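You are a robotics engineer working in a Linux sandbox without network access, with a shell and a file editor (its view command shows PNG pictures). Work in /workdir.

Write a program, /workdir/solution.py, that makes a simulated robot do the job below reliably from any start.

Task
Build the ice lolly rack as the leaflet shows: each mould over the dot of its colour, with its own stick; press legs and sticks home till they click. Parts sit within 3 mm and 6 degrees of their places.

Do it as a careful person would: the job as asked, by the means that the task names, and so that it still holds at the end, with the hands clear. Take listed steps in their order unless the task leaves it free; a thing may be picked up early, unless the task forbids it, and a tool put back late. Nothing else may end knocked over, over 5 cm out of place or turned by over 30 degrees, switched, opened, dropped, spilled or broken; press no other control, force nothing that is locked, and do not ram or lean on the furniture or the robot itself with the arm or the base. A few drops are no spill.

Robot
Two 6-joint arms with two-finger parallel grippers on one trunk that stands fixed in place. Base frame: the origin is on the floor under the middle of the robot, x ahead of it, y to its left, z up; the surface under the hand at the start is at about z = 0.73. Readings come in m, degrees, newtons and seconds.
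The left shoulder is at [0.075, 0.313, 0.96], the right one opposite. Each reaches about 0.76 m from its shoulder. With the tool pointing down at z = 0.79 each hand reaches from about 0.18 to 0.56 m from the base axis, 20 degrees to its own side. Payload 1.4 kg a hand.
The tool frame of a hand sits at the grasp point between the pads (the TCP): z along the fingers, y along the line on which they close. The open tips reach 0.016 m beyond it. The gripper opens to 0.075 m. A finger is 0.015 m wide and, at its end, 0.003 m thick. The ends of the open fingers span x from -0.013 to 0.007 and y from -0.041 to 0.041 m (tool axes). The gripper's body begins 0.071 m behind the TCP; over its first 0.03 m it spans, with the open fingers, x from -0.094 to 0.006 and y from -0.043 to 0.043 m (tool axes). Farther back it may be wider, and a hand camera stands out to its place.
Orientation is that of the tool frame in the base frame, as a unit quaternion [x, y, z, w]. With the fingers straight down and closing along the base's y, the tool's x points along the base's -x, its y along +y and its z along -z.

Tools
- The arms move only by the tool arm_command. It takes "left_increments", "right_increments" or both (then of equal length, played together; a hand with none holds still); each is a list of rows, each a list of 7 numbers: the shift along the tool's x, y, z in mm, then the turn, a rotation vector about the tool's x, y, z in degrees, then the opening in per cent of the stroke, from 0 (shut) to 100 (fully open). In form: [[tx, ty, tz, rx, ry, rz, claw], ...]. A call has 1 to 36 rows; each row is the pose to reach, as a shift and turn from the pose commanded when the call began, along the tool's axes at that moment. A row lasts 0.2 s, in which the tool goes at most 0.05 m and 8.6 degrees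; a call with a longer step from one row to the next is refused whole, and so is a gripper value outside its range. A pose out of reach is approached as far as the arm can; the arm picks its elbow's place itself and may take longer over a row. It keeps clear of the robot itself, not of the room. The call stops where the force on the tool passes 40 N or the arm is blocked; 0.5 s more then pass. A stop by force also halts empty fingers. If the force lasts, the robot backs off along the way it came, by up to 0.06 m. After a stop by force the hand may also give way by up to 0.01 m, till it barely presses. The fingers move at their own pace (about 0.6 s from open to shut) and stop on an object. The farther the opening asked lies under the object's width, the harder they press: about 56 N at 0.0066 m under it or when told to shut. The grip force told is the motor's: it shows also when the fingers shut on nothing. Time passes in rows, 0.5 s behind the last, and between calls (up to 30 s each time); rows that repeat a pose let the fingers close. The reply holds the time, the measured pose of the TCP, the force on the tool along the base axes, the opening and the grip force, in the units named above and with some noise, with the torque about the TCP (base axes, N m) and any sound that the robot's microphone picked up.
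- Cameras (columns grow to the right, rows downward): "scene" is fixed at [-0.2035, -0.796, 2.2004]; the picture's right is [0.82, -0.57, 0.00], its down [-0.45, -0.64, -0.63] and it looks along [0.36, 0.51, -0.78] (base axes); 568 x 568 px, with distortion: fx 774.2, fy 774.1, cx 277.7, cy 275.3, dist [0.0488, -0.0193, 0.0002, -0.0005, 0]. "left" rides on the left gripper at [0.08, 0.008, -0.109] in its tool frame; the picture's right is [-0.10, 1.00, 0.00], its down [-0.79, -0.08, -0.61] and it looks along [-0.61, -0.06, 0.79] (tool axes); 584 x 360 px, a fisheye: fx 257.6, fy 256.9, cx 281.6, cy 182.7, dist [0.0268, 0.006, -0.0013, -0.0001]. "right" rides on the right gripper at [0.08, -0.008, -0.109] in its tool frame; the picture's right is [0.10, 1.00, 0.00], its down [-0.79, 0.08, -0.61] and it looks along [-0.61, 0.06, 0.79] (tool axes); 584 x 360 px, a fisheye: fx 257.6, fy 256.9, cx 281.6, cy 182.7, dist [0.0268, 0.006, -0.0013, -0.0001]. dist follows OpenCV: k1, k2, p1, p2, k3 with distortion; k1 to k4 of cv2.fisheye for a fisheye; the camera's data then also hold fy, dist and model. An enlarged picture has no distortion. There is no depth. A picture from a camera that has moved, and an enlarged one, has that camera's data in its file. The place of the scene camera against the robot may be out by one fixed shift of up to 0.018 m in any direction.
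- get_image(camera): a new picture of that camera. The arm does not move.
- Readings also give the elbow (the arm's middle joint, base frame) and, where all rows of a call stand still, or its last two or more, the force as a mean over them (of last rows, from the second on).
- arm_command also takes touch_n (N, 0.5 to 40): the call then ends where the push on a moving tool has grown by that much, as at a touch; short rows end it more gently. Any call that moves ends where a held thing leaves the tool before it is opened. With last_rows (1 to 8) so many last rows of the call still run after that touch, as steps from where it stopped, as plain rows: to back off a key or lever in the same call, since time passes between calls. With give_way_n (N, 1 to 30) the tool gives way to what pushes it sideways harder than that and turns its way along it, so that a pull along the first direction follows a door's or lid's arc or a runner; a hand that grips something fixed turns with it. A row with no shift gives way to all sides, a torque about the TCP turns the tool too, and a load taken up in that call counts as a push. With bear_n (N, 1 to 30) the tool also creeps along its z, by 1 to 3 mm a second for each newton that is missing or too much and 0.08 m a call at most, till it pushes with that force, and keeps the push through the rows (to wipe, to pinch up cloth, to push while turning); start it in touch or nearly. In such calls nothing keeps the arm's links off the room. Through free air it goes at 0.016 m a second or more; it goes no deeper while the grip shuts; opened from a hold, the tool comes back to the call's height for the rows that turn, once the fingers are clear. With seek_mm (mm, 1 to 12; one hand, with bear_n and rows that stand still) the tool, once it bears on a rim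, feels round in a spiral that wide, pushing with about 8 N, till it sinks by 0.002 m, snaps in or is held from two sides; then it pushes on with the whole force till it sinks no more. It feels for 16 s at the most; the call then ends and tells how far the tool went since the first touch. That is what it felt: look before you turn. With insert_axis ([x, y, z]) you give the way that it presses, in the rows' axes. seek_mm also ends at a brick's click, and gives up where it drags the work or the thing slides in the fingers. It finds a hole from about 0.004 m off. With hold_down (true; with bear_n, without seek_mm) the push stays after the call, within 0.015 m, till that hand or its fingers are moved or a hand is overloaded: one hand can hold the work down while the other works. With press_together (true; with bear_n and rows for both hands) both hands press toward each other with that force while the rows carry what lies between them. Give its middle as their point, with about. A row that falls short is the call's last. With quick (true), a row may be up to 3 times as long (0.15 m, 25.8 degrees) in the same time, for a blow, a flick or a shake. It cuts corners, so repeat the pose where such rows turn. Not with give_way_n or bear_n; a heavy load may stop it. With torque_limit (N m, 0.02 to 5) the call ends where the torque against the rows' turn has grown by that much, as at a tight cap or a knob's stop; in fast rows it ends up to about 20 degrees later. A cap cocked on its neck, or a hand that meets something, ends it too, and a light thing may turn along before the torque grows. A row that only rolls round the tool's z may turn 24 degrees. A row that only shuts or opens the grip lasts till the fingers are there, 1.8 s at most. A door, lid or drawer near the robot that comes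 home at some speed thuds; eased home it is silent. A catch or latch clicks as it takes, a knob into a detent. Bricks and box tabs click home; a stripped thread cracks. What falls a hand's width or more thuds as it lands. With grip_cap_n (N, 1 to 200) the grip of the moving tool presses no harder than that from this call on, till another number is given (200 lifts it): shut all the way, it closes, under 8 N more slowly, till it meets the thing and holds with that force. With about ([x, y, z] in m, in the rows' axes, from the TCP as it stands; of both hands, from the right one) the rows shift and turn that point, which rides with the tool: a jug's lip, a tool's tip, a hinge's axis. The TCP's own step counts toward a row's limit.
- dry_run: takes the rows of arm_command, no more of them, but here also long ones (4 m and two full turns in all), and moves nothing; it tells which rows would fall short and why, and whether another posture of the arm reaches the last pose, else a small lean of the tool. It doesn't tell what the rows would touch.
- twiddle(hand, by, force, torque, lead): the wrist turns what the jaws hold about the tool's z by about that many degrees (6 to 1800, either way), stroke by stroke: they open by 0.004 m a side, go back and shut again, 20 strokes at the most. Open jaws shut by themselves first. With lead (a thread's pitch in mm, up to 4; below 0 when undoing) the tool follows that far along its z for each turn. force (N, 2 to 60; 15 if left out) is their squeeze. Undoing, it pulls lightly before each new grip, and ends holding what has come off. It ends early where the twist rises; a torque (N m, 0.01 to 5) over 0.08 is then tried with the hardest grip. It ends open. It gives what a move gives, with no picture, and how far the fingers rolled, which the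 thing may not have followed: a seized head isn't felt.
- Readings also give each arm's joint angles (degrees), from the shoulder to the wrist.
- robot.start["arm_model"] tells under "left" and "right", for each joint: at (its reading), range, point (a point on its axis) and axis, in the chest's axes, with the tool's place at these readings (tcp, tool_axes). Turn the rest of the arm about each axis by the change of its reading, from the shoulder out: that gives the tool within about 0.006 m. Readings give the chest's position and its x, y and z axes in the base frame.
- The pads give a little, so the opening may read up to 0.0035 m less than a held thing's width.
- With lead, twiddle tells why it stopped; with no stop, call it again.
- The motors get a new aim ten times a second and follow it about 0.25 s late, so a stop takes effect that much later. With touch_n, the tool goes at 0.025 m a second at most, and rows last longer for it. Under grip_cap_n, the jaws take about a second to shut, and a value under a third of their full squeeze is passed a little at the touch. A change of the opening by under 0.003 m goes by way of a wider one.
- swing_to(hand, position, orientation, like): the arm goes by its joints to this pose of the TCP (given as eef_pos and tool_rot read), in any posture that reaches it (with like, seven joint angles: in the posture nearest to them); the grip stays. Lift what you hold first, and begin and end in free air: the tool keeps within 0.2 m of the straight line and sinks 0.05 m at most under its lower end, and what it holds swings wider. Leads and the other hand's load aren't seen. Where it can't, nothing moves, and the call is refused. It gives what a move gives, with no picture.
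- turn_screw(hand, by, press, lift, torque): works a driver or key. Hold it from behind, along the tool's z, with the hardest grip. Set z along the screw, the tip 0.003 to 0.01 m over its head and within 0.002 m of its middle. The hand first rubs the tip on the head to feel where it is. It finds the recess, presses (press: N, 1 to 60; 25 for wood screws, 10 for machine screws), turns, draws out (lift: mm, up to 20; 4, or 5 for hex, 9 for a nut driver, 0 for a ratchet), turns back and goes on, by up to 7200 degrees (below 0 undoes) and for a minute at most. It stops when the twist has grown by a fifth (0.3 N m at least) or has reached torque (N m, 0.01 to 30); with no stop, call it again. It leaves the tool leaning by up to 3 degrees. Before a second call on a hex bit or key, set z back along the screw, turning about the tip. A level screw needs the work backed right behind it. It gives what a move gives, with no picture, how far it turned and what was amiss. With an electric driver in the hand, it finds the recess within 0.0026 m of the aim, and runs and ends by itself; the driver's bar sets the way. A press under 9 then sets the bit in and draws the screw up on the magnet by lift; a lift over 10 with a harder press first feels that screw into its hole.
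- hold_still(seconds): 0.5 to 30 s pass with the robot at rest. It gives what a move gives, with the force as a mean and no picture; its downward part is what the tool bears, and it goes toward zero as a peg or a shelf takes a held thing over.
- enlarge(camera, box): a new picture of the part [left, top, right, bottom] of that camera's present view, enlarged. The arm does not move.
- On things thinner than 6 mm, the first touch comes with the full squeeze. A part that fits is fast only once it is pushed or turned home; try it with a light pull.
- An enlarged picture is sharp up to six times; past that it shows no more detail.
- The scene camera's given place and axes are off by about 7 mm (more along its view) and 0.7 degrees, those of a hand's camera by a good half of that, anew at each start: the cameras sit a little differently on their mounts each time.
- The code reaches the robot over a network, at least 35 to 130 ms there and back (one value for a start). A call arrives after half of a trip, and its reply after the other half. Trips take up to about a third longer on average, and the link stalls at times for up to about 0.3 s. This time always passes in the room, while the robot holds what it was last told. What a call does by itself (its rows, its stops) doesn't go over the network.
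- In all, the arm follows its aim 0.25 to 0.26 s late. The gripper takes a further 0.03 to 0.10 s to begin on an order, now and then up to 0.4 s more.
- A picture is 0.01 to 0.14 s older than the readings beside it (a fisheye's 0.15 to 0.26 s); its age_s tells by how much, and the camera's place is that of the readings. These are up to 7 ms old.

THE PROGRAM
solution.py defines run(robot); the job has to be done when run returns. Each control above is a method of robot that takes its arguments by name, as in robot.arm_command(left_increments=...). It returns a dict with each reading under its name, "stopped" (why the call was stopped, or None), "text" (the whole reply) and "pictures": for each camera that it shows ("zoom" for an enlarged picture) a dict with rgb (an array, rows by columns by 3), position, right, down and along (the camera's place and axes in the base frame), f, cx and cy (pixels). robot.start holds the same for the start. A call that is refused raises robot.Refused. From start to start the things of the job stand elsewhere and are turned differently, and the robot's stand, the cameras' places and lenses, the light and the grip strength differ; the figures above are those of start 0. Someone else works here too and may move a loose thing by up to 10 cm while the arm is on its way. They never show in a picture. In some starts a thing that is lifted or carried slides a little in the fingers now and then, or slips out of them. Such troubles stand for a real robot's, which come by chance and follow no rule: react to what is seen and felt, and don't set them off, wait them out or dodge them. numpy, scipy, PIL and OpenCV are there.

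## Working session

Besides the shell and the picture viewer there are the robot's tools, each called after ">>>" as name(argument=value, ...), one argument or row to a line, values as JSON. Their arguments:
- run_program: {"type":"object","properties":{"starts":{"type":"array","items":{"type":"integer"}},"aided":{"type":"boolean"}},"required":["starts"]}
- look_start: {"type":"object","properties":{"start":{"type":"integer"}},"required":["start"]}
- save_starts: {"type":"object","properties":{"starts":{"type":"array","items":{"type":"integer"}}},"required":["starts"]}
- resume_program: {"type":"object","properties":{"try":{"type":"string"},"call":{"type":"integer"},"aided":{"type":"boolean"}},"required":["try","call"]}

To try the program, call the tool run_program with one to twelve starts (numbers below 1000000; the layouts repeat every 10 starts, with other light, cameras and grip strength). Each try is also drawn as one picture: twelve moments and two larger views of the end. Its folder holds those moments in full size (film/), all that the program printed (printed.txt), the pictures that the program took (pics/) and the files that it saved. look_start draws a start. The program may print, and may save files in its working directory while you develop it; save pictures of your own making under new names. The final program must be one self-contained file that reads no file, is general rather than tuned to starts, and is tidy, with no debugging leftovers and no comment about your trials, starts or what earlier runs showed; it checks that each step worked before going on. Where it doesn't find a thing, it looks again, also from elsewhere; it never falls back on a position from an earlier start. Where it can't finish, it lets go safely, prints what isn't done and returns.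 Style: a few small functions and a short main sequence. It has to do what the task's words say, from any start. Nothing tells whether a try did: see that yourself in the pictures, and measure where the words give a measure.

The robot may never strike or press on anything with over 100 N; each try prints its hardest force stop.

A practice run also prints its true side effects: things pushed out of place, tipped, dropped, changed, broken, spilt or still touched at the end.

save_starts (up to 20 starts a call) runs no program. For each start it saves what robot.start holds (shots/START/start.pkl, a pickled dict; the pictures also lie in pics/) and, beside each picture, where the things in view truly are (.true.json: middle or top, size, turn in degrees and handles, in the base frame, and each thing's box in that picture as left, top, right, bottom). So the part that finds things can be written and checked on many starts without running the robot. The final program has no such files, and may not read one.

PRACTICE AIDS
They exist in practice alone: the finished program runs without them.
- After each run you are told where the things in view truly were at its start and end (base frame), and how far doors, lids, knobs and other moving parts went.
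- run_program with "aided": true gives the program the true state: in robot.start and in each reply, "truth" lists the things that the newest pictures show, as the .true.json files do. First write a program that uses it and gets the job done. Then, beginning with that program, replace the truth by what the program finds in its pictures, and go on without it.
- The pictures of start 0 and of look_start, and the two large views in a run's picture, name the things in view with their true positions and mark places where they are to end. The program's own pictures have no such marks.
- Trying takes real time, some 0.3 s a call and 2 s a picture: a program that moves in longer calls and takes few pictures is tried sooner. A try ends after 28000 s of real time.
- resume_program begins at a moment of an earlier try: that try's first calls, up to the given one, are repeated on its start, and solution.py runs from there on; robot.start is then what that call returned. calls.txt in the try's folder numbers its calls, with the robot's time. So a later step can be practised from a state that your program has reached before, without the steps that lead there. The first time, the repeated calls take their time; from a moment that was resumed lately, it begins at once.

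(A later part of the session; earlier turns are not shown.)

```bash
cd /workdir && for s in 20 22 23 24 25 26 27 29; do awk -v s=$s '/^##/{n=$2;next} !/^ ?(t:|left_|right_|chest|head|left joints allow|right joints allow|heard)/ && NF{print s,n,substr($0,1,260)}' runs/019_start$s/replies.txt; done | head -40; awk '/^## (359|431|432|480) /{p=1;print substr($0,1,200);next} /^##/{p=0} p' runs/019_start26/replies.txt | grep -E "##|joint angles|eef_pos"
```

```text
20 3 left hand out of reach, approached as far as the arm can: row 5 (row 5: joint 4 at its end (1 is at the shoulder); short by 0.019 m and 1.0 degrees)
20 161 stopped in row 9 (left hand): the held thing left the tool; the commanded pose is now the measured one
22 2 left hand out of reach, approached as far as the arm can: row 15 (row 15: joint 4 at its end (1 is at the shoulder); short by 0.01 m and 0.0 degrees)
23 2 left hand out of reach, approached as far as the arm can: row 5 (row 5: joint 4 at its end (1 is at the shoulder); short by 0.013 m and 1.0 degrees)
24 3 left hand out of reach, approached as far as the arm can: row 1 (row 1: joint 4 at its end (1 is at the shoulder); short by 0.019 m and 0.0 degrees)
25 2 left hand out of reach, approached as far as the arm can: row 18 (row 18: joint 4 at its end (1 is at the shoulder); short by 0.01 m and 0.0 degrees)
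26 2 left hand out of reach, approached as far as the arm can: row 5 (row 5: joint 4 at its end (1 is at the shoulder); short by 0.02 m and 1.0 degrees)
26 356 left hand out of reach, approached as far as the arm can: row 2 (row 2: the arm would meet the robot's body; short by 0.002 m and 9.0 degrees)
26 368 left hand out of reach, approached as far as the arm can: row 15 (row 15: joint 4 at its end (1 is at the shoulder); short by 0.025 m and 5.0 degrees)
26 373 left hand out of reach, approached as far as the arm can: row 1 (row 1: joint 4 at its end (1 is at the shoulder); short by 0.006 m and 6.0 degrees)
26 381 left hand out of reach, approached as far as the arm can: row 1 (row 1: joint 4 at its end (1 is at the shoulder); short by 0.007 m and 7.0 degrees)
26 390 left hand out of reach, approached as far as the arm can: row 1 (row 1: joint 4 at its end (1 is at the shoulder); short by 0.008 m and 7.0 degrees)
26 395 left hand out of reach, approached as far as the arm can: row 1 (row 1: joint 4 at its end (1 is at the shoulder); short by 0.009 m and 7.0 degrees)
26 402 left hand out of reach, approached as far as the arm can: row 2 (row 2: joint 4 at its end (1 is at the shoulder); short by 0.006 m and 6.0 degrees)
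26 413 left hand out of reach, approached as far as the arm can: row 1 (row 1: joint 4 at its end (1 is at the shoulder); short by 0.013 m and 6.0 degrees)
26 418 left hand out of reach, approached as far as the arm can: row 3 (row 3: joint 4 at its end (1 is at the shoulder); short by 0.009 m and 2.0 degrees)
26 423 left hand out of reach, approached as far as the arm can: row 1 (row 1: joint 4 at its end (1 is at the shoulder); short by 0.038 m and 3.0 degrees)
26 443 left hand out of reach, approached as far as the arm can: row 7 (row 7: the arm can't take that pose from this posture; short by 0.042 m and 5.0 degrees)
26 447 left hand out of reach, approached as far as the arm can: row 7 (row 7: the arm can't take that pose from this posture; short by 0.032 m and 5.0 degrees)
27 2 left hand out of reach, approached as far as the arm can: row 4 (row 4: joint 4 at its end (1 is at the shoulder); short by 0.01 m and 0.0 degrees)
27 509 left hand out of reach, approached as far as the arm can: row 11 (row 11: the arm would meet the robot's body; short by 0.003 m and 3.0 degrees)
29 2 left hand out of reach, approached as far as the arm can: row 4 (row 4: joint 4 at its end (1 is at the shoulder); short by 0.013 m and 1.0 degrees)
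29 431 left hand out of reach, approached as far as the arm can: row 2 (row 2: the arm would meet the robot's body; short by 0.009 m and 0.0 degrees)
## 359 arm_command {'left_increments': (13, [11.661, 45.282, 10.185, 15.859, 4.861, -79.059, 27.333])} 
left_eef_pos: [0.2468, 0.2059, 0.9119]
left_joint angles: [-22.1, -0.5, 0.0, 151.3, 36.2, 29.0, 34.3]
right_eef_pos: [0.2755, 0.1196, 0.8874]
right_joint angles: [47.4, 28.2, 0.0, 112.5, -9.3, 42.7, 6.6]
## 431 arm_command {'left_increments': (18, [-7.369, 74.348, 32.068, -9.136, 18.171, 29.033, 27.333])} 
left_eef_pos: [0.5588, 0.2864, 0.9588]
left_joint angles: [-4.5, 22.0, 0.0, 92.8, 23.0, 63.3, -34.5]
right_eef_pos: [0.2536, -0.1531, 0.9064]
right_joint angles: [-0.5, 10.1, 0.0, 135.1, 50.5, 42.5, 60.9]
## 432 arm_command {'left_increments': (10, [-115.089, -133.403, 26.835, 18.518, -6.496, 57.471, 27.333])} 
left_eef_pos: [0.5486, 0.1186, 1.0075]
left_joint angles: [15.8, 24.6, 0.0, 78.0, 41.0, 61.4, -81.1]
right_eef_pos: [0.2536, -0.153, 0.9064]
right_joint angles: [-0.5, 10.1, 0.0, 135.1, 50.5, 42.5, 60.9]
## 480 arm_command {'left_increments': (14, [55.446, -41.367, 56.67, -29.857, -35.801, -17.67, 27.333])} 
left_eef_pos: [0.2469, -0.0432, 0.9146]
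left_joint angles: [46.5, 2.3, 0.0, 142.2, -20.6, 63.7, 42.2]
right_eef_pos: [0.2634, -0.1753, 0.9016]
right_joint angles: [-14.2, 11.7, 0.0, 157.0, 12.1, 19.1, 73.8]
```

```bash
cd /workdir && awk '/^## (354|355|356) /{p=1;print substr($0,1,200);next} /^##/{p=0} p' runs/019_start26/replies.txt | grep -E "##|joint angles|eef_pos|reach"; awk '/^## (508|509|510|506) /{p=1;print substr($0,1,200);next} /^##/{p=0} p' runs/019_start27/replies.txt | grep -E "##|joint angles|eef_pos|reach"; grep -E "^(356|509)\b" runs/019_start26/calls.txt | cut -c1-600;  sed -n 355,357p runs/019_start26/calls.txt | cut -c1-400; grep -l "meet the robot" runs/*/replies.txt runs/*/printed.txt; cat t21.py | head -30
```

```text
## 354 enlarge {'camera': 'left', 'box': [248, 37, 335, 135]} 
## 355 arm_command {'left_increments': (18, [9.203, 78.048, 48.906, 18.227, -31.888, 118.206, 27.333])} 
left_eef_pos: [0.2375, 0.179, 0.9512]
left_joint angles: [4.3, -28.6, 0.0, 141.3, 42.9, 50.2, 1.1]
right_eef_pos: [0.2755, 0.1196, 0.8875]
right_joint angles: [47.4, 28.1, 0.0, 112.5, -9.3, 42.7, 6.6]
## 356 arm_command {'left_increments': (6, [-2.848, -3.007, 4.371, 0.836, -10.149, 32.964, 27.333])} 
left_eef_pos: [0.2376, 0.1786, 0.9504]
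left_joint angles: [4.9, -30.3, 0.0, 142.5, 41.3, 50.1, -1.4]
left hand out of reach, approached as far as the arm can: row 2 (row 2: the arm would meet the robot's body; short by 0.002 m and 9.0 degrees)
right_eef_pos: [0.2756, 0.1196, 0.8875]
right_joint angles: [47.4, 28.1, 0.0, 112.5, -9.3, 42.7, 6.6]
## 506 arm_command {'left_increments': (16, [-15.758, 4.917, 46.33, -22.067, -2.08, -99.18, 43.333])} 
left_eef_pos: [0.2596, 0.2687, 1.0378]
left_joint angles: [-26.6, -32.6, 0.0, 124.8, 80.2, 61.0, 107.5]
right_eef_pos: [0.3033, 0.1857, 0.9642]
right_joint angles: [53.7, 24.3, 0.0, 106.0, -2.7, 71.9, 106.5]
## 508 enlarge {'camera': 'left', 'box': [239, 12, 327, 155]} 
## 509 arm_command {'left_increments': (12, [-69.446, 0.49, 43.067, 17.62, 42.521, 34.872, 43.333])} 
left_eef_pos: [0.2323, 0.293, 0.9671]
left_joint angles: [-60.3, 4.7, 0.0, 147.6, 72.8, 24.9, 7.1]
left hand out of reach, approached as far as the arm can: row 11 (row 11: the arm would meet the robot's body; short by 0.003 m and 3.0 degrees)
right_eef_pos: [0.3034, 0.1858, 0.9643]
right_joint angles: [53.7, 24.3, 0.0, 106.0, -2.7, 72.0, 106.5]
## 510 hold_still {'seconds': 0.5} 
left_eef_pos: [0.2324, 0.2934, 0.967]
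left_joint angles: [-60.4, 4.7, 0.0, 147.7, 72.8, 24.8, 7.1]
right_eef_pos: [0.3034, 0.1858, 0.9643]
right_joint angles: [53.7, 24.3, 0.0, 106.0, -2.7, 72.0, 106.5]
356 648.9 s arm_command
509 962.7 s arm_command
355 647.9 s arm_command
356 648.9 s arm_command
357 650.0 s hold_still
runs/019_start26/replies.txt
runs/019_start27/replies.txt
runs/019_start29/replies.txt
from dev import *
import re, ast
def parse(path):
    out=[]
    for blk in open(path).read().split('## ')[1:]:
        head,*lines=blk.split('\n'); n,name,args=head.split(' ',2); d={'n':int(n),'name':name,'args':ast.literal_eval(args.strip())}
        for l in lines:
            if ': ' in l:
                k,v=l.strip().split(': ',1)
                try: d[k]=ast.literal_eval(v)
                except Exception: d[k]=v
        out.append(d)
    return out
def jac(hand,q):
    fr=link_frames(hand,q); p=fr[-1][:3,3]; J=[]
    for F,ax in zip(fr,(Z,Y,Y,Y,-X,Z)):
        a=F[:3,:3]@ax; J.append(np.r_[np.cross(a,p-F[:3,3]),a])
    return np.array(J)
if __name__=='__main__':
    R=parse('runs/013_start7/replies.txt')
    print(R[0].keys())
    ims=[]
    for hand in SIDE:
        C=tool_of(hand,R[0]) if hand+'_increments' not in R[0]['args'] else None
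        rows=[]; cmd=np.eye(4); 
        for d in R:
            if d['name']=='arm_command' and hand+'_increments' in d['args']:
                if 'bear_n' in d['args']: break
                cmd=cmd@nudge(d['args'][hand+'_increments'][1][:6])
            if hand+'_eef_pos' in d and (d['name']=='hold_still' or hand+'_increments' in d['args']): rows.append((d,cmd.copy()))
```

```bash
cd /workdir; ls; wc -l src/*; cat build.sh; cat src/a_geom.py src/b_view.py src/c_shape.py
```

```text
__pycache__
build.sh
dev.py
dev2.py
exp
fake.py
lg.sh
lib.py
mont.py
old
pics
runs
shots
solution.py
src
start0
t1.py
t10.py
t11.py
t12.py
t13.py
t14.py
t15.py
t16.py
t17.py
t18.py
t19.py
t2.py
t20.py
t21.py
t22.py
t23.py
t24.py
t25.py
t26.py
t3.py
t4.py
t5.py
t6.py
t7.py
t8.py
t9.py
v
  168 src/a_geom.py
   95 src/b_view.py
  158 src/c_shape.py
   78 src/d_model.py
  135 src/e_fit.py
  231 src/f_arm.py
  109 src/g_room.py
  121 src/h_find.py
  168 src/i_plan.py
   46 src/j_parts.py
  176 src/k_moves.py
  130 src/l_place.py
   86 src/m_main.py
 1701 total
#!/bin/bash
# usage: build.sh files...  -> solution.py
cd /workdir; cat src/[a-y]_*.py > lib.py; cat lib.py "$@" > solution.py; python3 -m py_compile solution.py
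import contextlib
import copy
import functools

import cv2
import numpy as np
from scipy import ndimage
from scipy.optimize import least_squares, linear_sum_assignment
from scipy.spatial.distance import cdist
from scipy.spatial.transform import Rotation

# ---------------------------------------------------------------- poses

X, Y, Z = np.eye(3)


def length(v):
    return np.linalg.norm(v, axis=-1)


def unit(v):
    return v / np.maximum(length(v), 1e-12)[..., None]


def pose(shift=(0, 0, 0), turn=(0, 0, 0)):
    """A 4x4 pose from a shift and a rotation (a matrix, or a rotation vector in degrees)."""
    T = np.eye(4)
    turn = np.asarray(turn, float)
    T[:3, :3] = turn if turn.ndim == 2 else cv2.Rodrigues(np.radians(turn))[0]
    T[:3, 3] = shift
    return T


def inv(T):
    return np.linalg.inv(T)


def carry(T, points):
    """The points moved by the pose T, or by each of a stack of poses."""
    points = np.asarray(points, float)
    if T.ndim == 2:
        return points @ T[:3, :3].T + T[:3, 3]
    return points @ np.swapaxes(T[..., :3, :3], -1, -2) + T[..., None, :3, 3]


def turn_of(T):
    """The rotation vector of a pose, in degrees."""
    return Rotation.from_matrix(T[..., :3, :3]).as_rotvec(degrees=True)


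def nudge(step):
    """The pose for a step of three shifts in mm and three turns in degrees."""
    return pose(np.asarray(step[:3]) / 1000, step[3:])


def step_of(T):
    return np.concatenate([T[..., :3, 3] * 1000, turn_of(T)], -1)


def shifted(T, by):
    """The pose T shifted along the room's axes."""
    move = np.zeros(np.shape(by)[:-1] + (4, 4))
    move[..., :3, 3] = by
    return T + move


def gap(A, B):
    """Distance and angle between two poses."""
    D = inv(A) @ B
    return length(D[..., :3, 3]), length(turn_of(D))


def line(A, B, step=0.01, degrees=3):
    """Poses along the straight way from A to B, without A."""
    far, angle = gap(A, B)
    count = int(max(far / step, angle / degrees)) + 1
    return np.array([A @ nudge(step_of(inv(A) @ B) * (k + 1) / count) for k in range(count)])


def spin(axis, degrees):
    """Poses that turn about the x, y or z axis (0, 1, 2)."""
    a = np.radians(np.asarray(degrees, float))
    T = np.broadcast_to(np.eye(4), a.shape + (4, 4)).copy()
    i, j = (axis + 1) % 3, (axis + 2) % 3
    T[..., i, i] = T[..., j, j] = np.cos(a)
    T[..., j, i] = np.sin(a)
    T[..., i, j] = -np.sin(a)
    return T


# ---------------------------------------------------------------- the arms

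SIDE = {"left": 1, "right": -1}
SHOULDER = {hand: np.array([0.06, 0.3 * side, 0.96]) for hand, side in SIDE.items()}
JOINT_MIN = np.array([-148, -88, 2, -88, -88, -118.0])
JOINT_MAX = np.array([148, 118, 175, 88, 88, 118.0])
UPPER_ARM, FOREARM, WRIST = 0.264, np.array([0.245, 0, 0.06]), 0.074
WRIST_TO_TCP = np.array([0.044, 0, 0.1663])
LINK_WEIGHTS = [(0, (0, 0, 0)), (1.4, (0, 0, 0.13)), (1.0, (0.12, 0, 0.05)), (0.45, (0.02, 0, -0.05)),
                (0.35, (0, 0, -0.02)), (0.8, (0.01, 0, 0.08))]
JOINT_AXES = (Z, Y, Y, Y, -X, Z)
JOINT_GIVE = np.degrees(1 / np.array([80, 80, 80, 10, 10, 10]))
POINTING_DOWN = np.diag([-1.0, 1, -1, 1])


def joints_of(hand, reply):
    """The six joint angles, with the same signs for both arms."""
    a, s = reply[hand + "_joint angles"], -SIDE[hand]
    return np.array([s * a[0], a[1], a[3], a[4], s * (a[5] - 90), s * a[6]])


def link_frames(hand, q):
    """The frames of the six joints and of the tool."""
    q = np.asarray(q, float)
    f1 = pose(SHOULDER[hand]) @ spin(2, q[..., 0])
    f2 = f1 @ pose((0.02, 0, 0)) @ spin(1, q[..., 1])
    f3 = f2 @ pose((0, 0, UPPER_ARM)) @ spin(1, q[..., 2] - 90)
    f4 = f3 @ pose(FOREARM) @ spin(1, q[..., 3] - 90)
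    f5 = f4 @ pose((0, 0, -WRIST)) @ spin(0, -q[..., 4])
    f6 = f5 @ POINTING_DOWN @ spin(2, q[..., 5])
    return f1, f2, f3, f4, f5, f6, f6 @ pose(WRIST_TO_TCP)


def forward(hand, q):
    return link_frames(hand, q)[-1]


def inverse(hand, T, offsets=np.zeros(6)):
    """The joint angles for tool poses, and the degrees they keep from their ends (under 0: no reach)."""
    w = T[..., :3, 3] - T[..., :3, :3] @ WRIST_TO_TCP - SHOULDER[hand]
    q1 = np.degrees(np.arctan2(w[..., 1], w[..., 0]))
    M = spin(2, -q1) @ T
    q5 = -np.degrees(np.arcsin(np.clip(M[..., 1, 2], -1, 1)))
    pitch = np.arctan2(-M[..., 0, 2], -M[..., 2, 2])
    N = POINTING_DOWN @ spin(0, q5) @ spin(1, -np.degrees(pitch)) @ M
    q6 = np.degrees(np.arctan2(N[..., 1, 0], N[..., 0, 0]))
    r = np.hypot(w[..., 0], w[..., 1]) - 0.02 + WRIST * np.sin(pitch)
    h = w[..., 2] + WRIST * np.cos(pitch)
    fore = np.linalg.norm(FOREARM)
    c = (r * r + h * h - UPPER_ARM ** 2 - fore ** 2) / (2 * UPPER_ARM * fore)
    bend = np.arccos(np.clip(c, -1, 1))
    q2 = np.degrees(np.arctan2(r, h) - np.arctan2(fore * np.sin(bend), UPPER_ARM + fore * np.cos(bend)))
    q3 = np.degrees(bend + np.arctan2(FOREARM[2], FOREARM[0]))
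    q4 = (np.degrees(pitch) - q2 - q3) % 360 - 180
    q = np.stack([q1, q2, q3, q4, q5, q6], -1)
    spare = np.minimum(q - offsets - JOINT_MIN, JOINT_MAX - q + offsets).min(-1)
    return q, np.where(c < 1, np.minimum(spare, np.degrees(bend) - offsets[2] - 8), -10 - 100 * (c - 1))


def tool_of(hand, reply):
    return pose(reply[hand + "_eef_pos"], Rotation.from_quat(reply[hand + "_tool_rot"]).as_matrix())


def push_torques(hand, q, point, force):
    """The joint torques with which a point in the tool's frame pushes with a force."""
    frames = link_frames(hand, q)
    at = frames[-1][..., :3, :3] @ point + frames[-1][..., :3, 3]
    return np.stack([(np.cross(at - F[..., :3, 3], force) * (F[..., :3, :3] @ axis)).sum(-1)
                     for F, axis in zip(frames, JOINT_AXES)], -1)


def weight_torques(hand, q):
    """The torque of the arm's own weight on each joint."""
    frames, torques, mass, moment = link_frames(hand, q), [], 0, 0
    for F, axis, (kg, middle) in list(zip(frames, JOINT_AXES, LINK_WEIGHTS))[::-1]:
        mass, moment = mass + kg, moment + kg * (F[..., :3, :3] @ middle + F[..., :3, 3])
        torques.append((np.cross(moment - mass * F[..., :3, 3], -9.81 * Z) * (F[..., :3, :3] @ axis)).sum(-1))
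    return np.stack(torques[::-1], -1)


# ---------------------------------------------------------------- pictures

OCTAGON = spin(2, np.arange(0, 360, 45))[:, :2, 0]


def camera_of(picture):
    u, _, vt = np.linalg.svd(np.array([picture[k] for k in ("right", "down", "along")]).T)
    return pose(picture["position"], u @ vt)


def sample(image, pixels):
    pixels = pixels.astype(np.float32)
    return cv2.remap(image, pixels[..., 0], pixels[..., 1], cv2.INTER_LINEAR, borderMode=cv2.BORDER_REPLICATE)


class View:
    """A picture with its lens, the pose of its camera, and the depth of the robot's own body in it."""

    def __init__(self, picture, T, balls=(), white=230):
        self.rgb, self.T, self.white, self.maps = picture["rgb"], T, white, {}
        self.size = np.array(self.rgb.shape[1::-1])
        self.f = np.array([picture["f"], picture.get("fy", picture["f"])])
        self.centre = np.array([picture["cx"], picture["cy"]])
        self.dist = picture["dist"] if picture.get("model") == "fisheye" else None
        self.smooth = cv2.GaussianBlur(self.rgb.astype(np.float32), (0, 0), 0.8)
        self.depth = self.depth_of(balls)

    def depth_of(self, balls):
        depth, balls = np.full(self.size[::-1], 9, np.float32), carry_balls(inv(self.T), np.reshape(balls, (-1, 4)))
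        for ball in balls[np.argsort(-length(balls[:, :3]))]:
            across = unit(np.cross(ball[:3], (1, 0.01, 0)))
            rim = ball[:3] + (1.3 * ball[3] + 0.001) * OCTAGON @ [across, np.cross(unit(ball[:3]), across)]
            if rim[:, 2].min() > 0.015:
                cv2.fillConvexPoly(depth, np.rint(self.lens(rim)).astype(np.int32), float(length(ball[:3])))
        return depth

    def lens(self, p):
        """Pixels of points given in the camera's frame."""
        if self.dist is None:
            return p[..., :2] / np.maximum(p[..., 2:], 1e-4) * self.f + self.centre
        k, r = self.dist, np.maximum(np.hypot(p[..., 0], p[..., 1]), 1e-9)
        t = np.minimum(np.arctan2(r, p[..., 2]), 1.7)
        s = t * t
        return p[..., :2] * (t * (1 + s * (k[0] + s * (k[1] + s * (k[2] + s * k[3])))) / r)[..., None] * self.f + self.centre

    def pixels(self, points):
        return self.lens(carry(inv(self.T), points))

    def shows(self, points, pixels):
        """Which points lie in the picture and not behind the robot."""
        held = pixels.clip(4, self.size - 5)
        column, row = np.moveaxis(held.astype(int), -1, 0)
        return (held == pixels).all(-1) & (length(points - self.T[:3, 3]) < self.depth[row, column])

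    def without(self, things, but=None):
        """This picture with the things blotted out, but for pixels with a certain look."""
        view, mask = copy.copy(self), np.zeros(self.depth.shape, np.uint8)
        for T, shape in things:
            for solid in shape.solids:
                corners = carry(inv(self.T) @ T, solid.corners)
                corners = corners[corners[:, 2] > 0.2 * length(corners)]
                if len(corners):
                    cv2.fillConvexPoly(mask, cv2.convexHull(np.rint(self.lens(corners)).astype(np.int32)), 1)
        view.depth = np.where(mask & (self.likeness(but) < 0.4 if but else 1), 0, self.depth)
        return view

    def likeness(self, look):
        """How much each pixel looks like that colour or material, from 0 to 1."""
        if look not in self.maps:
            self.maps[look] = likeness(self.smooth / self.white, look).astype(np.float32)
        return self.maps[look]


def ramp(value, low, high):
    return ((value - low) / (high - low)).clip(0, 1)


def likeness(rgb, look):
    if look == "white":
        return rgb.min(2).clip(0, 1)
    hue, saturation, value = cv2.split(cv2.cvtColor(rgb, cv2.COLOR_RGB2HSV))
    if look == "grey":
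        return ramp(saturation, 0.36, 0.08) * ramp(value, 1.4, 0.5) * ramp(value, 0.04, 0.1)
    dull, lowest, highest = COLOURS[look]
    hue = (hue - lowest[0] + 180) % 360 + lowest[0] - 180
    low, high = (np.interp(saturation, (0.3, 0.52, 0.7, 1), bound) for bound in (lowest, highest))
    return ramp(np.minimum(hue - low, high - hue), -2, 1) * ramp(saturation, 0.7 * dull, 1.2 * dull) * ramp(value, 0.03, 0.08)


# The least saturation of each colour, and its lowest and highest hue at the saturations 0.3, 0.52, 0.7 and 1.
COLOURS = {"red": (0.3, (-14, -12, -10, -8), (8, 13, 12, 6)), "orange": (0.28, (14, 16, 15, 9), (24, 24, 32, 29)),
           "yellow": (0.36, (44, 37, 35, 33), (62, 60, 58, 55)), "green": (0.2, (62, 66, 80, 90), (150, 150, 150, 150)),
           "blue": (0.3, (216, 213, 212, 212), (250, 242, 242, 242)), "purple": (0.17, (256, 254, 254, 254), (345, 310, 300, 300))}


# ---------------------------------------------------------------- shapes (sizes in mm, frames in m)

BEVELS = unit(np.array([(x, y, z) for x in (-1, 0, 1) for y in (-1, 0, 1) for z in (-1, 0, 1) if x or y or z], float))


def ring(size, radius, z, at=(0, 0), like=None):
    """Points round a level rectangle with round corners, and their outward directions."""
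    counts = [int(np.clip((s - 2 * radius) / (2.0 if s < 100 else 4.0), 2, 80)) for s in like or size]
    points, outward = [], []
    for k in range(4):
        out, along = np.rint(spin(2, 90 * k)[:3, :2].T)
        reach, half, n = size[k % 2] / 2, size[1 - k % 2] / 2 - radius, counts[1 - k % 2]
        for s in (np.arange(n) + 0.5) / n * 2 - 1:
            points.append(out * reach + along * half * s)
            outward.append(out)
        for a in np.radians([0, 22.5, 45, 67.5, 90]):
            outward.append(out * np.cos(a) + along * np.sin(a))
            points.append(out * (reach - radius) + along * half + outward[-1] * radius)
    return (np.array(points) + (*at, z)) / 1000, np.array(outward)


class Block:
    """A convex solid between two level rectangles with round corners."""

    def __init__(self, z0, z1, size, top=None, radius=0.5, at=(0, 0)):
        self.low, self.out = ring(size, radius, z0, at)
        self.high = ring(top or size, radius, z1, at, like=size)[0]
        self.along = np.cross(Z, self.out)
        self.side = unit(np.cross(self.along, self.high - self.low))
        self.corners = np.vstack([self.low, self.high])
        self.normals = np.unique(np.vstack([self.side, BEVELS]).round(4), axis=0)
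        self.offsets = (self.corners @ self.normals.T).max(0)
        self.box = np.array([(x, y, z) for x in (0, 1) for y in (0, 1) for z in (0, 1)]) \
            * np.ptp(self.corners, axis=0) + self.corners.min(0)

    def distance(self, points):
        return (points @ self.normals.T - self.offsets).max(-1)

    def crossed(self, eye, points, grow=0.0, beyond=1.0):
        """Which of the lines from the eye to the points (or so many times as far) pass through the solid."""
        start = (self.offsets + grow - self.normals @ eye)[:, None]
        rate = self.normals @ (points - eye).T
        t = start / np.where(np.abs(rate) < 1e-12, 1e-12, rate)
        return np.where(rate < 0, t, 0).max(0) < np.minimum(np.where(rate >= 0, t, beyond).min(0), beyond)

    def edges(self, eye):
        """Points on the outline seen from the eye, with the outline's direction and its outward side."""
        facing = ((eye - self.low) * self.side).sum(1) > 0
        found = []
        for rim, up in ((self.high, Z), (self.low, -Z)):
            pick = facing != ((eye - rim[0]) @ up > 0)
            found.append((rim[pick], self.along[pick], self.side[pick] + up))
        count = int((self.high[0, 2] - self.low[0, 2]) / 0.002)
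        share = (np.arange(count) + 0.5)[:, None] / max(1, count)
        for i in np.flatnonzero(facing != np.roll(facing, 1)):
            rise = self.high[i] - self.low[i]
            found.append((self.low[i] + share * rise, share * 0 + unit(rise), share * 0 + self.side[i] + self.side[i - 1]))
        return [np.vstack(column) for column in zip(*found)]

    def skin(self):
        """Points on the solid's sides, with their outward directions."""
        count = int((self.high[0, 2] - self.low[0, 2]) / 0.007) + 2
        return np.linspace(self.low, self.high, count).reshape(-1, 3), np.tile(self.out, (count, 1))


def box(x, y, z):
    return Block(*z, (x[1] - x[0], y[1] - y[0]), at=(np.mean(x), np.mean(y)))


def thinned(points, spacing):
    """The indices of one point in each cell of a grid."""
    return np.unique(np.rint(points / spacing), axis=0, return_index=True)[1]


class Shape:
    """A thing made of solids. If it has rims, those of its top face are what is looked for in pictures."""

    def __init__(self, solids, rims=(), holes=()):
        self.solids = solids
        self.corners = np.vstack([s.corners for s in solids])
        self.middle = (self.corners.min(0) + self.corners.max(0)) / 2
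        self.radius = length(self.corners - self.middle).max()
        self.balls = np.insert(self.skin(0.007)[0], 3, 0, axis=1)
        self.rim = [np.vstack(column) for column in zip(*(list(rims) + [(p, -n) for p, n in holes]))]

    def points(self, T, wider=0.0):
        """Points on the skin of the shape at the pose T, or so much farther out."""
        points = self.balls[:, :3]
        return carry(T, points + wider * unit(points - self.middle))

    def distance(self, points):
        return np.min([solid.distance(points) for solid in self.solids], 0)

    def skin(self, spacing):
        points, out = (np.vstack(column) for column in zip(*(solid.skin() for solid in self.solids)))
        keep = thinned(points, spacing)
        return points[keep], out[keep]

    def edges(self, eye):
        if self.rim:
            points, out = self.rim
            keep = eye[2] - points[:, 2] > 0.12 * length(eye - points)
            return points[keep], np.cross(Z, out[keep]), out[keep]
        found = []
        for solid in self.solids:
            points, along, out = solid.edges(eye)
            free = np.ones(len(points), bool)
            for other in self.solids:
                if other is not solid:
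                    free &= ~other.crossed(eye, points, 0.0003, 9)
            found.append((points[free], along[free], out[free]))
        return [np.vstack(column) for column in zip(*found)]


def solids_near(things, low, high):
    """The solids of the things, a list of (pose, shape), that reach into a box; each with its own box."""
    for T, shape in things:
        for solid in shape.solids:
            corners = carry(T, solid.box)
            if (corners.min(0) < high).all() and (corners.max(0) > low).all():
                yield inv(T), solid, corners.min(0), corners.max(0)


def clearance(balls, things, others=(), most=0.03):
    """How far each set of balls (x, y, z, radius) keeps from the things and from other balls, up to the most."""
    flat = balls.reshape(-1, 4)
    centre, reach = flat[:, :3], flat[:, 3:] + most
    lows, highs, free = (centre - reach).T.copy(), (centre + reach).T.copy(), np.full(len(flat), most)

    def within(low, high):
        return np.flatnonzero(((highs > low[:, None]) & (lows < high[:, None])).all(0))

    for back, solid, low, high in solids_near(things, lows.min(1), highs.max(1)):
        i = within(low, high)
        free[i] = np.minimum(free[i], solid.distance(carry(back, centre[i])) - flat[i, 3])
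    for k in range(0, len(others), 25):
        group = others[k:k + 25]
        i = within((group[:, :3] - group[:, 3:]).min(0), (group[:, :3] + group[:, 3:]).max(0))
        free[i] = np.minimum(free[i], (cdist(centre[i], group[:, :3]) - group[:, 3]).min(1) - flat[i, 3])
    return free.reshape(balls.shape[:-1]).min(-1)


def hidden(things, eye, points, grow=0.0015):
    """Which points lie behind one of the things."""
    behind = np.zeros(len(points), bool)
    span = np.vstack([points, eye])
    for back, solid, _, _ in solids_near(things, span.min(0), span.max(0)):
        behind |= solid.crossed(carry(back, eye), carry(back, points), grow)
    return behind


def shaded(balls, eye, points):
    """Which points lie behind one of the balls."""
    ways = points - eye
    share = ((balls[:, :3] - eye) @ ways.T / (ways ** 2).sum(1)).clip(0, 1)
    return (length(eye + share[..., None] * ways - balls[:, None, :3]) < balls[:, 3:] + 0.002).any(0)
```

```bash
cd /workdir; cat src/d_model.py src/e_fit.py
```

```text
# ---------------------------------------------------------------- the parts, the furniture and the robot's body

HOLE_Y = [100, 60, 20, -20, -60, -100]
DOT_X, SLOT_Y = -37.9, 137
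BOARD_Z, TABLE_Z = -18, -29

# The room's frame lies in the middle of the rack base's top face, with x across it and the dots on the side of -x.
BASE = Shape([Block(-18, 0, (91.7, 303.6), radius=12.5)],
             rims=[ring((91.7, 303.6), 12.5, 0)],
             holes=[ring((58.4, 242.3), 7.7, 0)] + [ring((37, 9.1), 1, 0, (0, y)) for y in (SLOT_Y, -SLOT_Y)]
             + [ring((9.6, 9.6), 4.8, 0.5, (DOT_X, y)) for y in HOLE_Y])
PLATE = Shape([Block(-6, 0, (56, 298), radius=8.5)],
              rims=[ring((56, 298), 8.5, 0)],
              holes=[ring((40.7, 25.1), 5, 0, (0, y)) for y in HOLE_Y]
              + [ring((21.3, 9.7), 1, 0, (0, y)) for y in (SLOT_Y, -SLOT_Y)])
PAN = Shape([Block(0, 23, (56, 240), radius=7)], rims=[ring((56, 240), 7, 23)])
LEG = Shape([Block(-12, 0, (36, 8), radius=1), Block(0, 70, (56, 8), radius=1), Block(70, 84, (20, 8), radius=1)])
MOULD = Shape([Block(-65, -63, (32, 16), (34, 18), radius=6), Block(-63, 0, (34, 18), (40, 23.6), radius=6.5),
               Block(0, 2.4, (48, 30), radius=7), Block(2.4, 15, (39.8, 23.9), radius=6)])
STICK = Shape([Block(-58, -5.8, (11.9, 2.6), radius=0.8), Block(-5.8, 0, (33, 17), radius=4),
               Block(0, 2.8, (46, 28), radius=7), Block(2.8, 36.3, (20, 9.6), radius=4),
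               Block(36.3, 37.8, (20, 9.6), (18, 7.6), radius=3.5)])


def wooden_rack(x, side):
    posts = [box(x, sorted(side * np.array(y)), (-18, 47)) for y in ((164, 170), (421, 427))]
    rails = [box(edge, sorted((side * 164, side * 427)), (38, 47)) for edge in ((x[0], x[0] + 8), (x[1] - 8, x[1]))]
    return posts + rails


GROUND = [(pose(), Shape([box((-230, 900), (-790, 900), (-80, TABLE_Z)), box((-190, 152), (-432, 432), (-40, BOARD_Z))]))]
WOODWORK = [(pose(), Shape(wooden_rack((77, 123), -1) + wooden_rack((74, 126), 1)
                           + [Block(-18, -4, (62, 9), at=(-80, y + side)) for y in (255, 335) for side in (9.5, -9.5)]
                           + [Block(-18, -4, (12, 28), at=(x, y)) for y in (255, 335) for x in (-105, -55)]
                           + [Block(-18, -6, (70, 10), at=(-125, y)) for y in (120, -120)]))]
BASKETS = Shape([box((-177, 210), (480, 730), (-29, 25)), box((-150, 190), (510, 700), (25, 50)),
                 box((380, 700), (-350, 350), (-29, 70)), box((200, 380), (-210, 210), (-29, 30))])
LEAFLET = (pose((0.155, 0, -0.029), (0, 30, 0)), Shape([box((0, 20), (-212, 212), (0, 315))]))
PALE_THINGS = [(pose(), BASKETS), LEAFLET]
UNSEEN_PARTS = [(pose(), Shape([box((-200, 350), (-700, 600), (-29, 85))]))]
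STAND = Shape([box((-200, 160), (-420, 420), (810, 870)), box((-60, 60), (-60, 60), (870, 1700))])


def row_of_balls(a, b, radius):
    count = int(length(np.subtract(a, b)) / (1.5 * radius) + 1.8)
    return np.c_[np.linspace(a, b, count), np.full(count, radius)] / 1000


def finger_balls():
    """The finger on the side of +y, with the grip shut."""
    rows = []
    for z in (14.4, 11.5, 8, 4, -1, -7, -14, -22, -31, -41, -52):
        r = np.interp(z, (-50, -10, 16), (12.5, 4.5, 1.5))
        back = np.interp(z, (-50, -38, -22, 16), (-97, -56, -37, -3))
        rows.append(row_of_balls((7 - r, r, z), (back + r, r, z), r))
    return np.vstack(rows)


FINGER = finger_balls()
PALM = np.vstack([row_of_balls((-3, y, -75), (-89, y, -75), 14) for y in (-33, -11, 11, 33)]
                 + [row_of_balls((-44, 0, -100), (-44, 0, -190), 32), row_of_balls((-84, 0, -97), (-84, 0, -97), 20),
                    row_of_balls((-10, 0, -124), (65, 0, -124), 9)]
                 + [row_of_balls((88, -10, z), (88, 10, z), 17) for z in (-118, -126)])
LINK_BALLS = {1: row_of_balls((0, 0, 110), (0, 0, 264), 50), 2: row_of_balls((0, 0, 55), (245, 0, 60), 48),
              4: row_of_balls((-10, 0, 0), (80, 0, 0), 37)}


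def carry_balls(T, balls):
    centres = carry(T, balls[..., :3])
    return np.concatenate([centres, np.broadcast_to(balls[..., 3:], centres.shape[:-1] + (1,))], -1)


def finger_pair(opening):
    """The balls of both fingers for an opening, or for each of several."""
    finger = FINGER + np.asarray(opening)[..., None, None] * (0, 0.5, 0, 0)
    return np.concatenate([finger, finger * (1, -1, 1, 1)], -2)


# ---------------------------------------------------------------- fitting shapes to pictures

def outline(view, shape, T, things=()):
    """The shape's edge points in this picture (in the room, in pixels, their normals) and how many more are covered."""
    eye = view.T[:3, 3]
    points, along, out = shape.edges(carry(inv(T), eye))
    points = carry(T, points)
    keep = view.shows(points, view.pixels(points))
    covered = hidden(things, eye, points[keep])
    keep[keep] = ~covered
    points, along, out = points[keep], along[keep] @ T[:3, :3].T, out[keep] @ T[:3, :3].T
    pixels = view.pixels(points)
    normal = unit(view.pixels(points + 1e-4 * along) - pixels)[:, ::-1] * (1, -1)
    normal *= np.sign(((view.pixels(points + 1e-4 * out) - pixels) * normal).sum(1, keepdims=True))
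    return points, pixels, normal, covered.sum()


def nearest_edges(view, look, pixels, normal, reach):
    """How far along each normal the picture has an edge with that look on its inner side, and if it has one."""
    steps = np.arange(-reach - 2, reach + 3)
    line = pixels[:, None] + steps[:, None] * normal[:, None]
    rgb, like = sample(view.smooth, line), sample(view.likeness(look), line)
    slope = np.linalg.norm(rgb[:, 3:-1] - rgb[:, 1:-3], axis=2)
    drop = (like[:, :-4] - like[:, 4:]).clip(0)
    score = np.sqrt(slope) * drop * np.exp(-0.7 * (steps[2:-2] / reach) ** 2)
    peak = (slope[:, 1:-1] >= slope[:, :-2]) & (slope[:, 1:-1] > slope[:, 2:])
    k, i = np.argmax(score[:, 1:-1] * peak, 1) + 1, np.arange(len(pixels))
    before, top, after = slope[i, k - 1], slope[i, k], slope[i, k + 1]
    offset = k - reach + 0.5 * (after - before) / np.maximum(2 * top - before - after, 1e-3)
    return offset, peak[i, k - 1] & (top > 5) & (drop[i, k] > 0.08)


def fit(shape, look, T, views, spread, reach=0.006, things=()):
    """Move the pose T till the shape's outline lies on the edges in the pictures.

    spread is how far it may be off: mm and degrees along and about its own axes, or an information matrix.
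    Returns the pose, the share of the outline that was found, and the information matrix of the pictures.
    """
    prior = np.diag(1 / np.square(spread, dtype=float)) if np.ndim(spread) == 1 else spread
    start, nudges = T, np.array([nudge(e) for e in 0.01 * np.eye(6)])
    slack = 0.0005 if len(views) == 1 else 0.0016
    for width in (reach, reach, reach / 2, reach / 2, reach / 4, reach / 4, 0, 0):
        rows, seen, met = [], 0, 0
        for view in views:
            points, pixels, normal, covered = outline(view, shape, T, things)
            seen += len(points) + 0.2 * covered
            if len(points) < 10:
                continue
            scale = view.f[0] / np.linalg.norm(points.mean(0) - view.T[:3, 3])
            span = int(np.clip(max(width, 1.6 * slack) * scale, 3, 60))
            offset, found = nearest_edges(view, look, pixels, normal, span)
            moved = carry(T @ nudges @ inv(T), points)
            slope = ((view.pixels(moved) - pixels) * normal).sum(2).T / 0.01
            rows.append(np.c_[slope, offset, np.full(len(offset), max(span / 4, 0.6))][found])
            met += (found & (np.abs(offset) < max(1.0, slack * scale))).sum()
        if not rows or sum(map(len, rows)) < 10:
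            return start, 0.0, np.zeros((6, 6))
        J, miss, noise = np.split(np.vstack(rows), [6, 7], axis=1)
        drift, step = step_of(inv(start) @ T), np.zeros(6)
        for _ in range(5):
            weight = 0.15 / (noise ** 2 + (miss - J @ step[:, None]) ** 2)
            information = J.T @ (J * weight)
            step = np.linalg.solve(information + prior, (J * weight * miss).sum(0) - prior @ drift)
        T = T @ nudge(step)
    return T, met / seen, information


def evidence(look, views, grid):
    """How much each point of a grid has that look, on average over the pictures that show it."""
    flat = grid.reshape(grid.shape[0], -1, 3)
    total, count = 0, 0.2
    for view in views:
        pixels = view.pixels(flat)
        shown = view.shows(flat, pixels)
        total, count = total + shown * sample(view.likeness(look), pixels), count + shown
    return (total / count).reshape(grid.shape[:3])


def lattice(low, high, cell):
    return np.stack(np.meshgrid(*(np.arange(a, b + cell / 2, cell) for a, b in zip(low, high)), indexing="ij"), -1)


def hot_spots(look, views, low, high, count):
    """The places in a box round which most has that look."""
    grid = lattice(low, high, 0.008)
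    volume = evidence(look, views, grid) ** 3
    heat = ndimage.gaussian_filter(volume, 1) - ndimage.gaussian_filter(volume, (4, 4, 1))
    peaks = (heat == ndimage.maximum_filter(heat, 9)) & (heat > 0.003)
    return grid[peaks][np.argsort(-heat[peaks])[:count]]


def guesses(shape, look, views, turns, low, high, count, things=(), cell=0.005):
    """The poses, with the shape's middle in a box and one of the turns, that suit the pictures best."""
    if shape.rim:
        points, out = (column[thinned(shape.rim[0], 0.014)] for column in shape.rim)
    else:
        points, out = shape.skin(shape.radius / 5)
    halo = points + 0.006 * out
    probes = np.vstack([points - 0.003 * out, halo if shape.rim else halo[shape.distance(halo) > 0.004]])
    weights = np.where(np.arange(len(probes)) < len(points), 1 / len(points), -0.7 / (len(probes) - len(points)))
    turns = turns @ pose(-shape.middle)
    offsets = np.rint(carry(turns, probes) / cell).astype(int)
    before, after = offsets.min((0, 1)).clip(None, 0), offsets.max((0, 1)).clip(0)
    spots = lattice((0, 0, 0), np.rint(np.subtract(high, low) / cell), 1).reshape(-1, 3).astype(int)
    volume = evidence(look, views, lattice(before, spots[-1] + after, 1) * cell + low).astype(np.float32)
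    stride = np.array(volume.strides) // volume.itemsize
    volume, index = volume.ravel(), (spots - before) @ stride
    keep = np.argsort(-ndimage.uniform_filter(volume[index].reshape(spots[-1] + 1), 3).ravel())
    keep = keep if shape.rim else keep[:int(4e7 / offsets[..., 0].size)]
    spots, index = spots[keep], index[keep]
    scores = np.array([weights.astype(np.float32) @ volume[index + steps[:, None]] for steps in offsets @ stride])
    best = np.unravel_index(np.argsort(-scores.ravel())[:4000], scores.shape)
    poses, found = shifted(turns[best[0]], spots[best[1]] * cell + low), []
    if things:
        hover = clearance(carry_balls(poses, shape.balls), things, most=0.01)
        poses = poses[(hover > -0.0085) & (hover < 0.008)]
    while len(poses) and len(found) < count:
        found.append(poses[0])
        marks = carry(poses, shape.solids[0].box)
        apart = [length(marks[:, order] - marks[0]).max(1) for order in (range(8), (6, 7, 4, 5, 2, 3, 0, 1))]
        poses = poses[np.minimum(*apart) > 0.018]
    return found


def best_fit(shape, look, starts, views, spread, things=(), reaches=(0.008,), enough=0.9):
    """The best of the fits from several first guesses."""
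    best = (None, 0.0, None)
    for T in starts:
        for reach in reaches:
            best = max(best, fit(shape, look, T, views, spread, reach, things), key=lambda found: found[1])
            if best[1] > enough:
                return best
    return best
```

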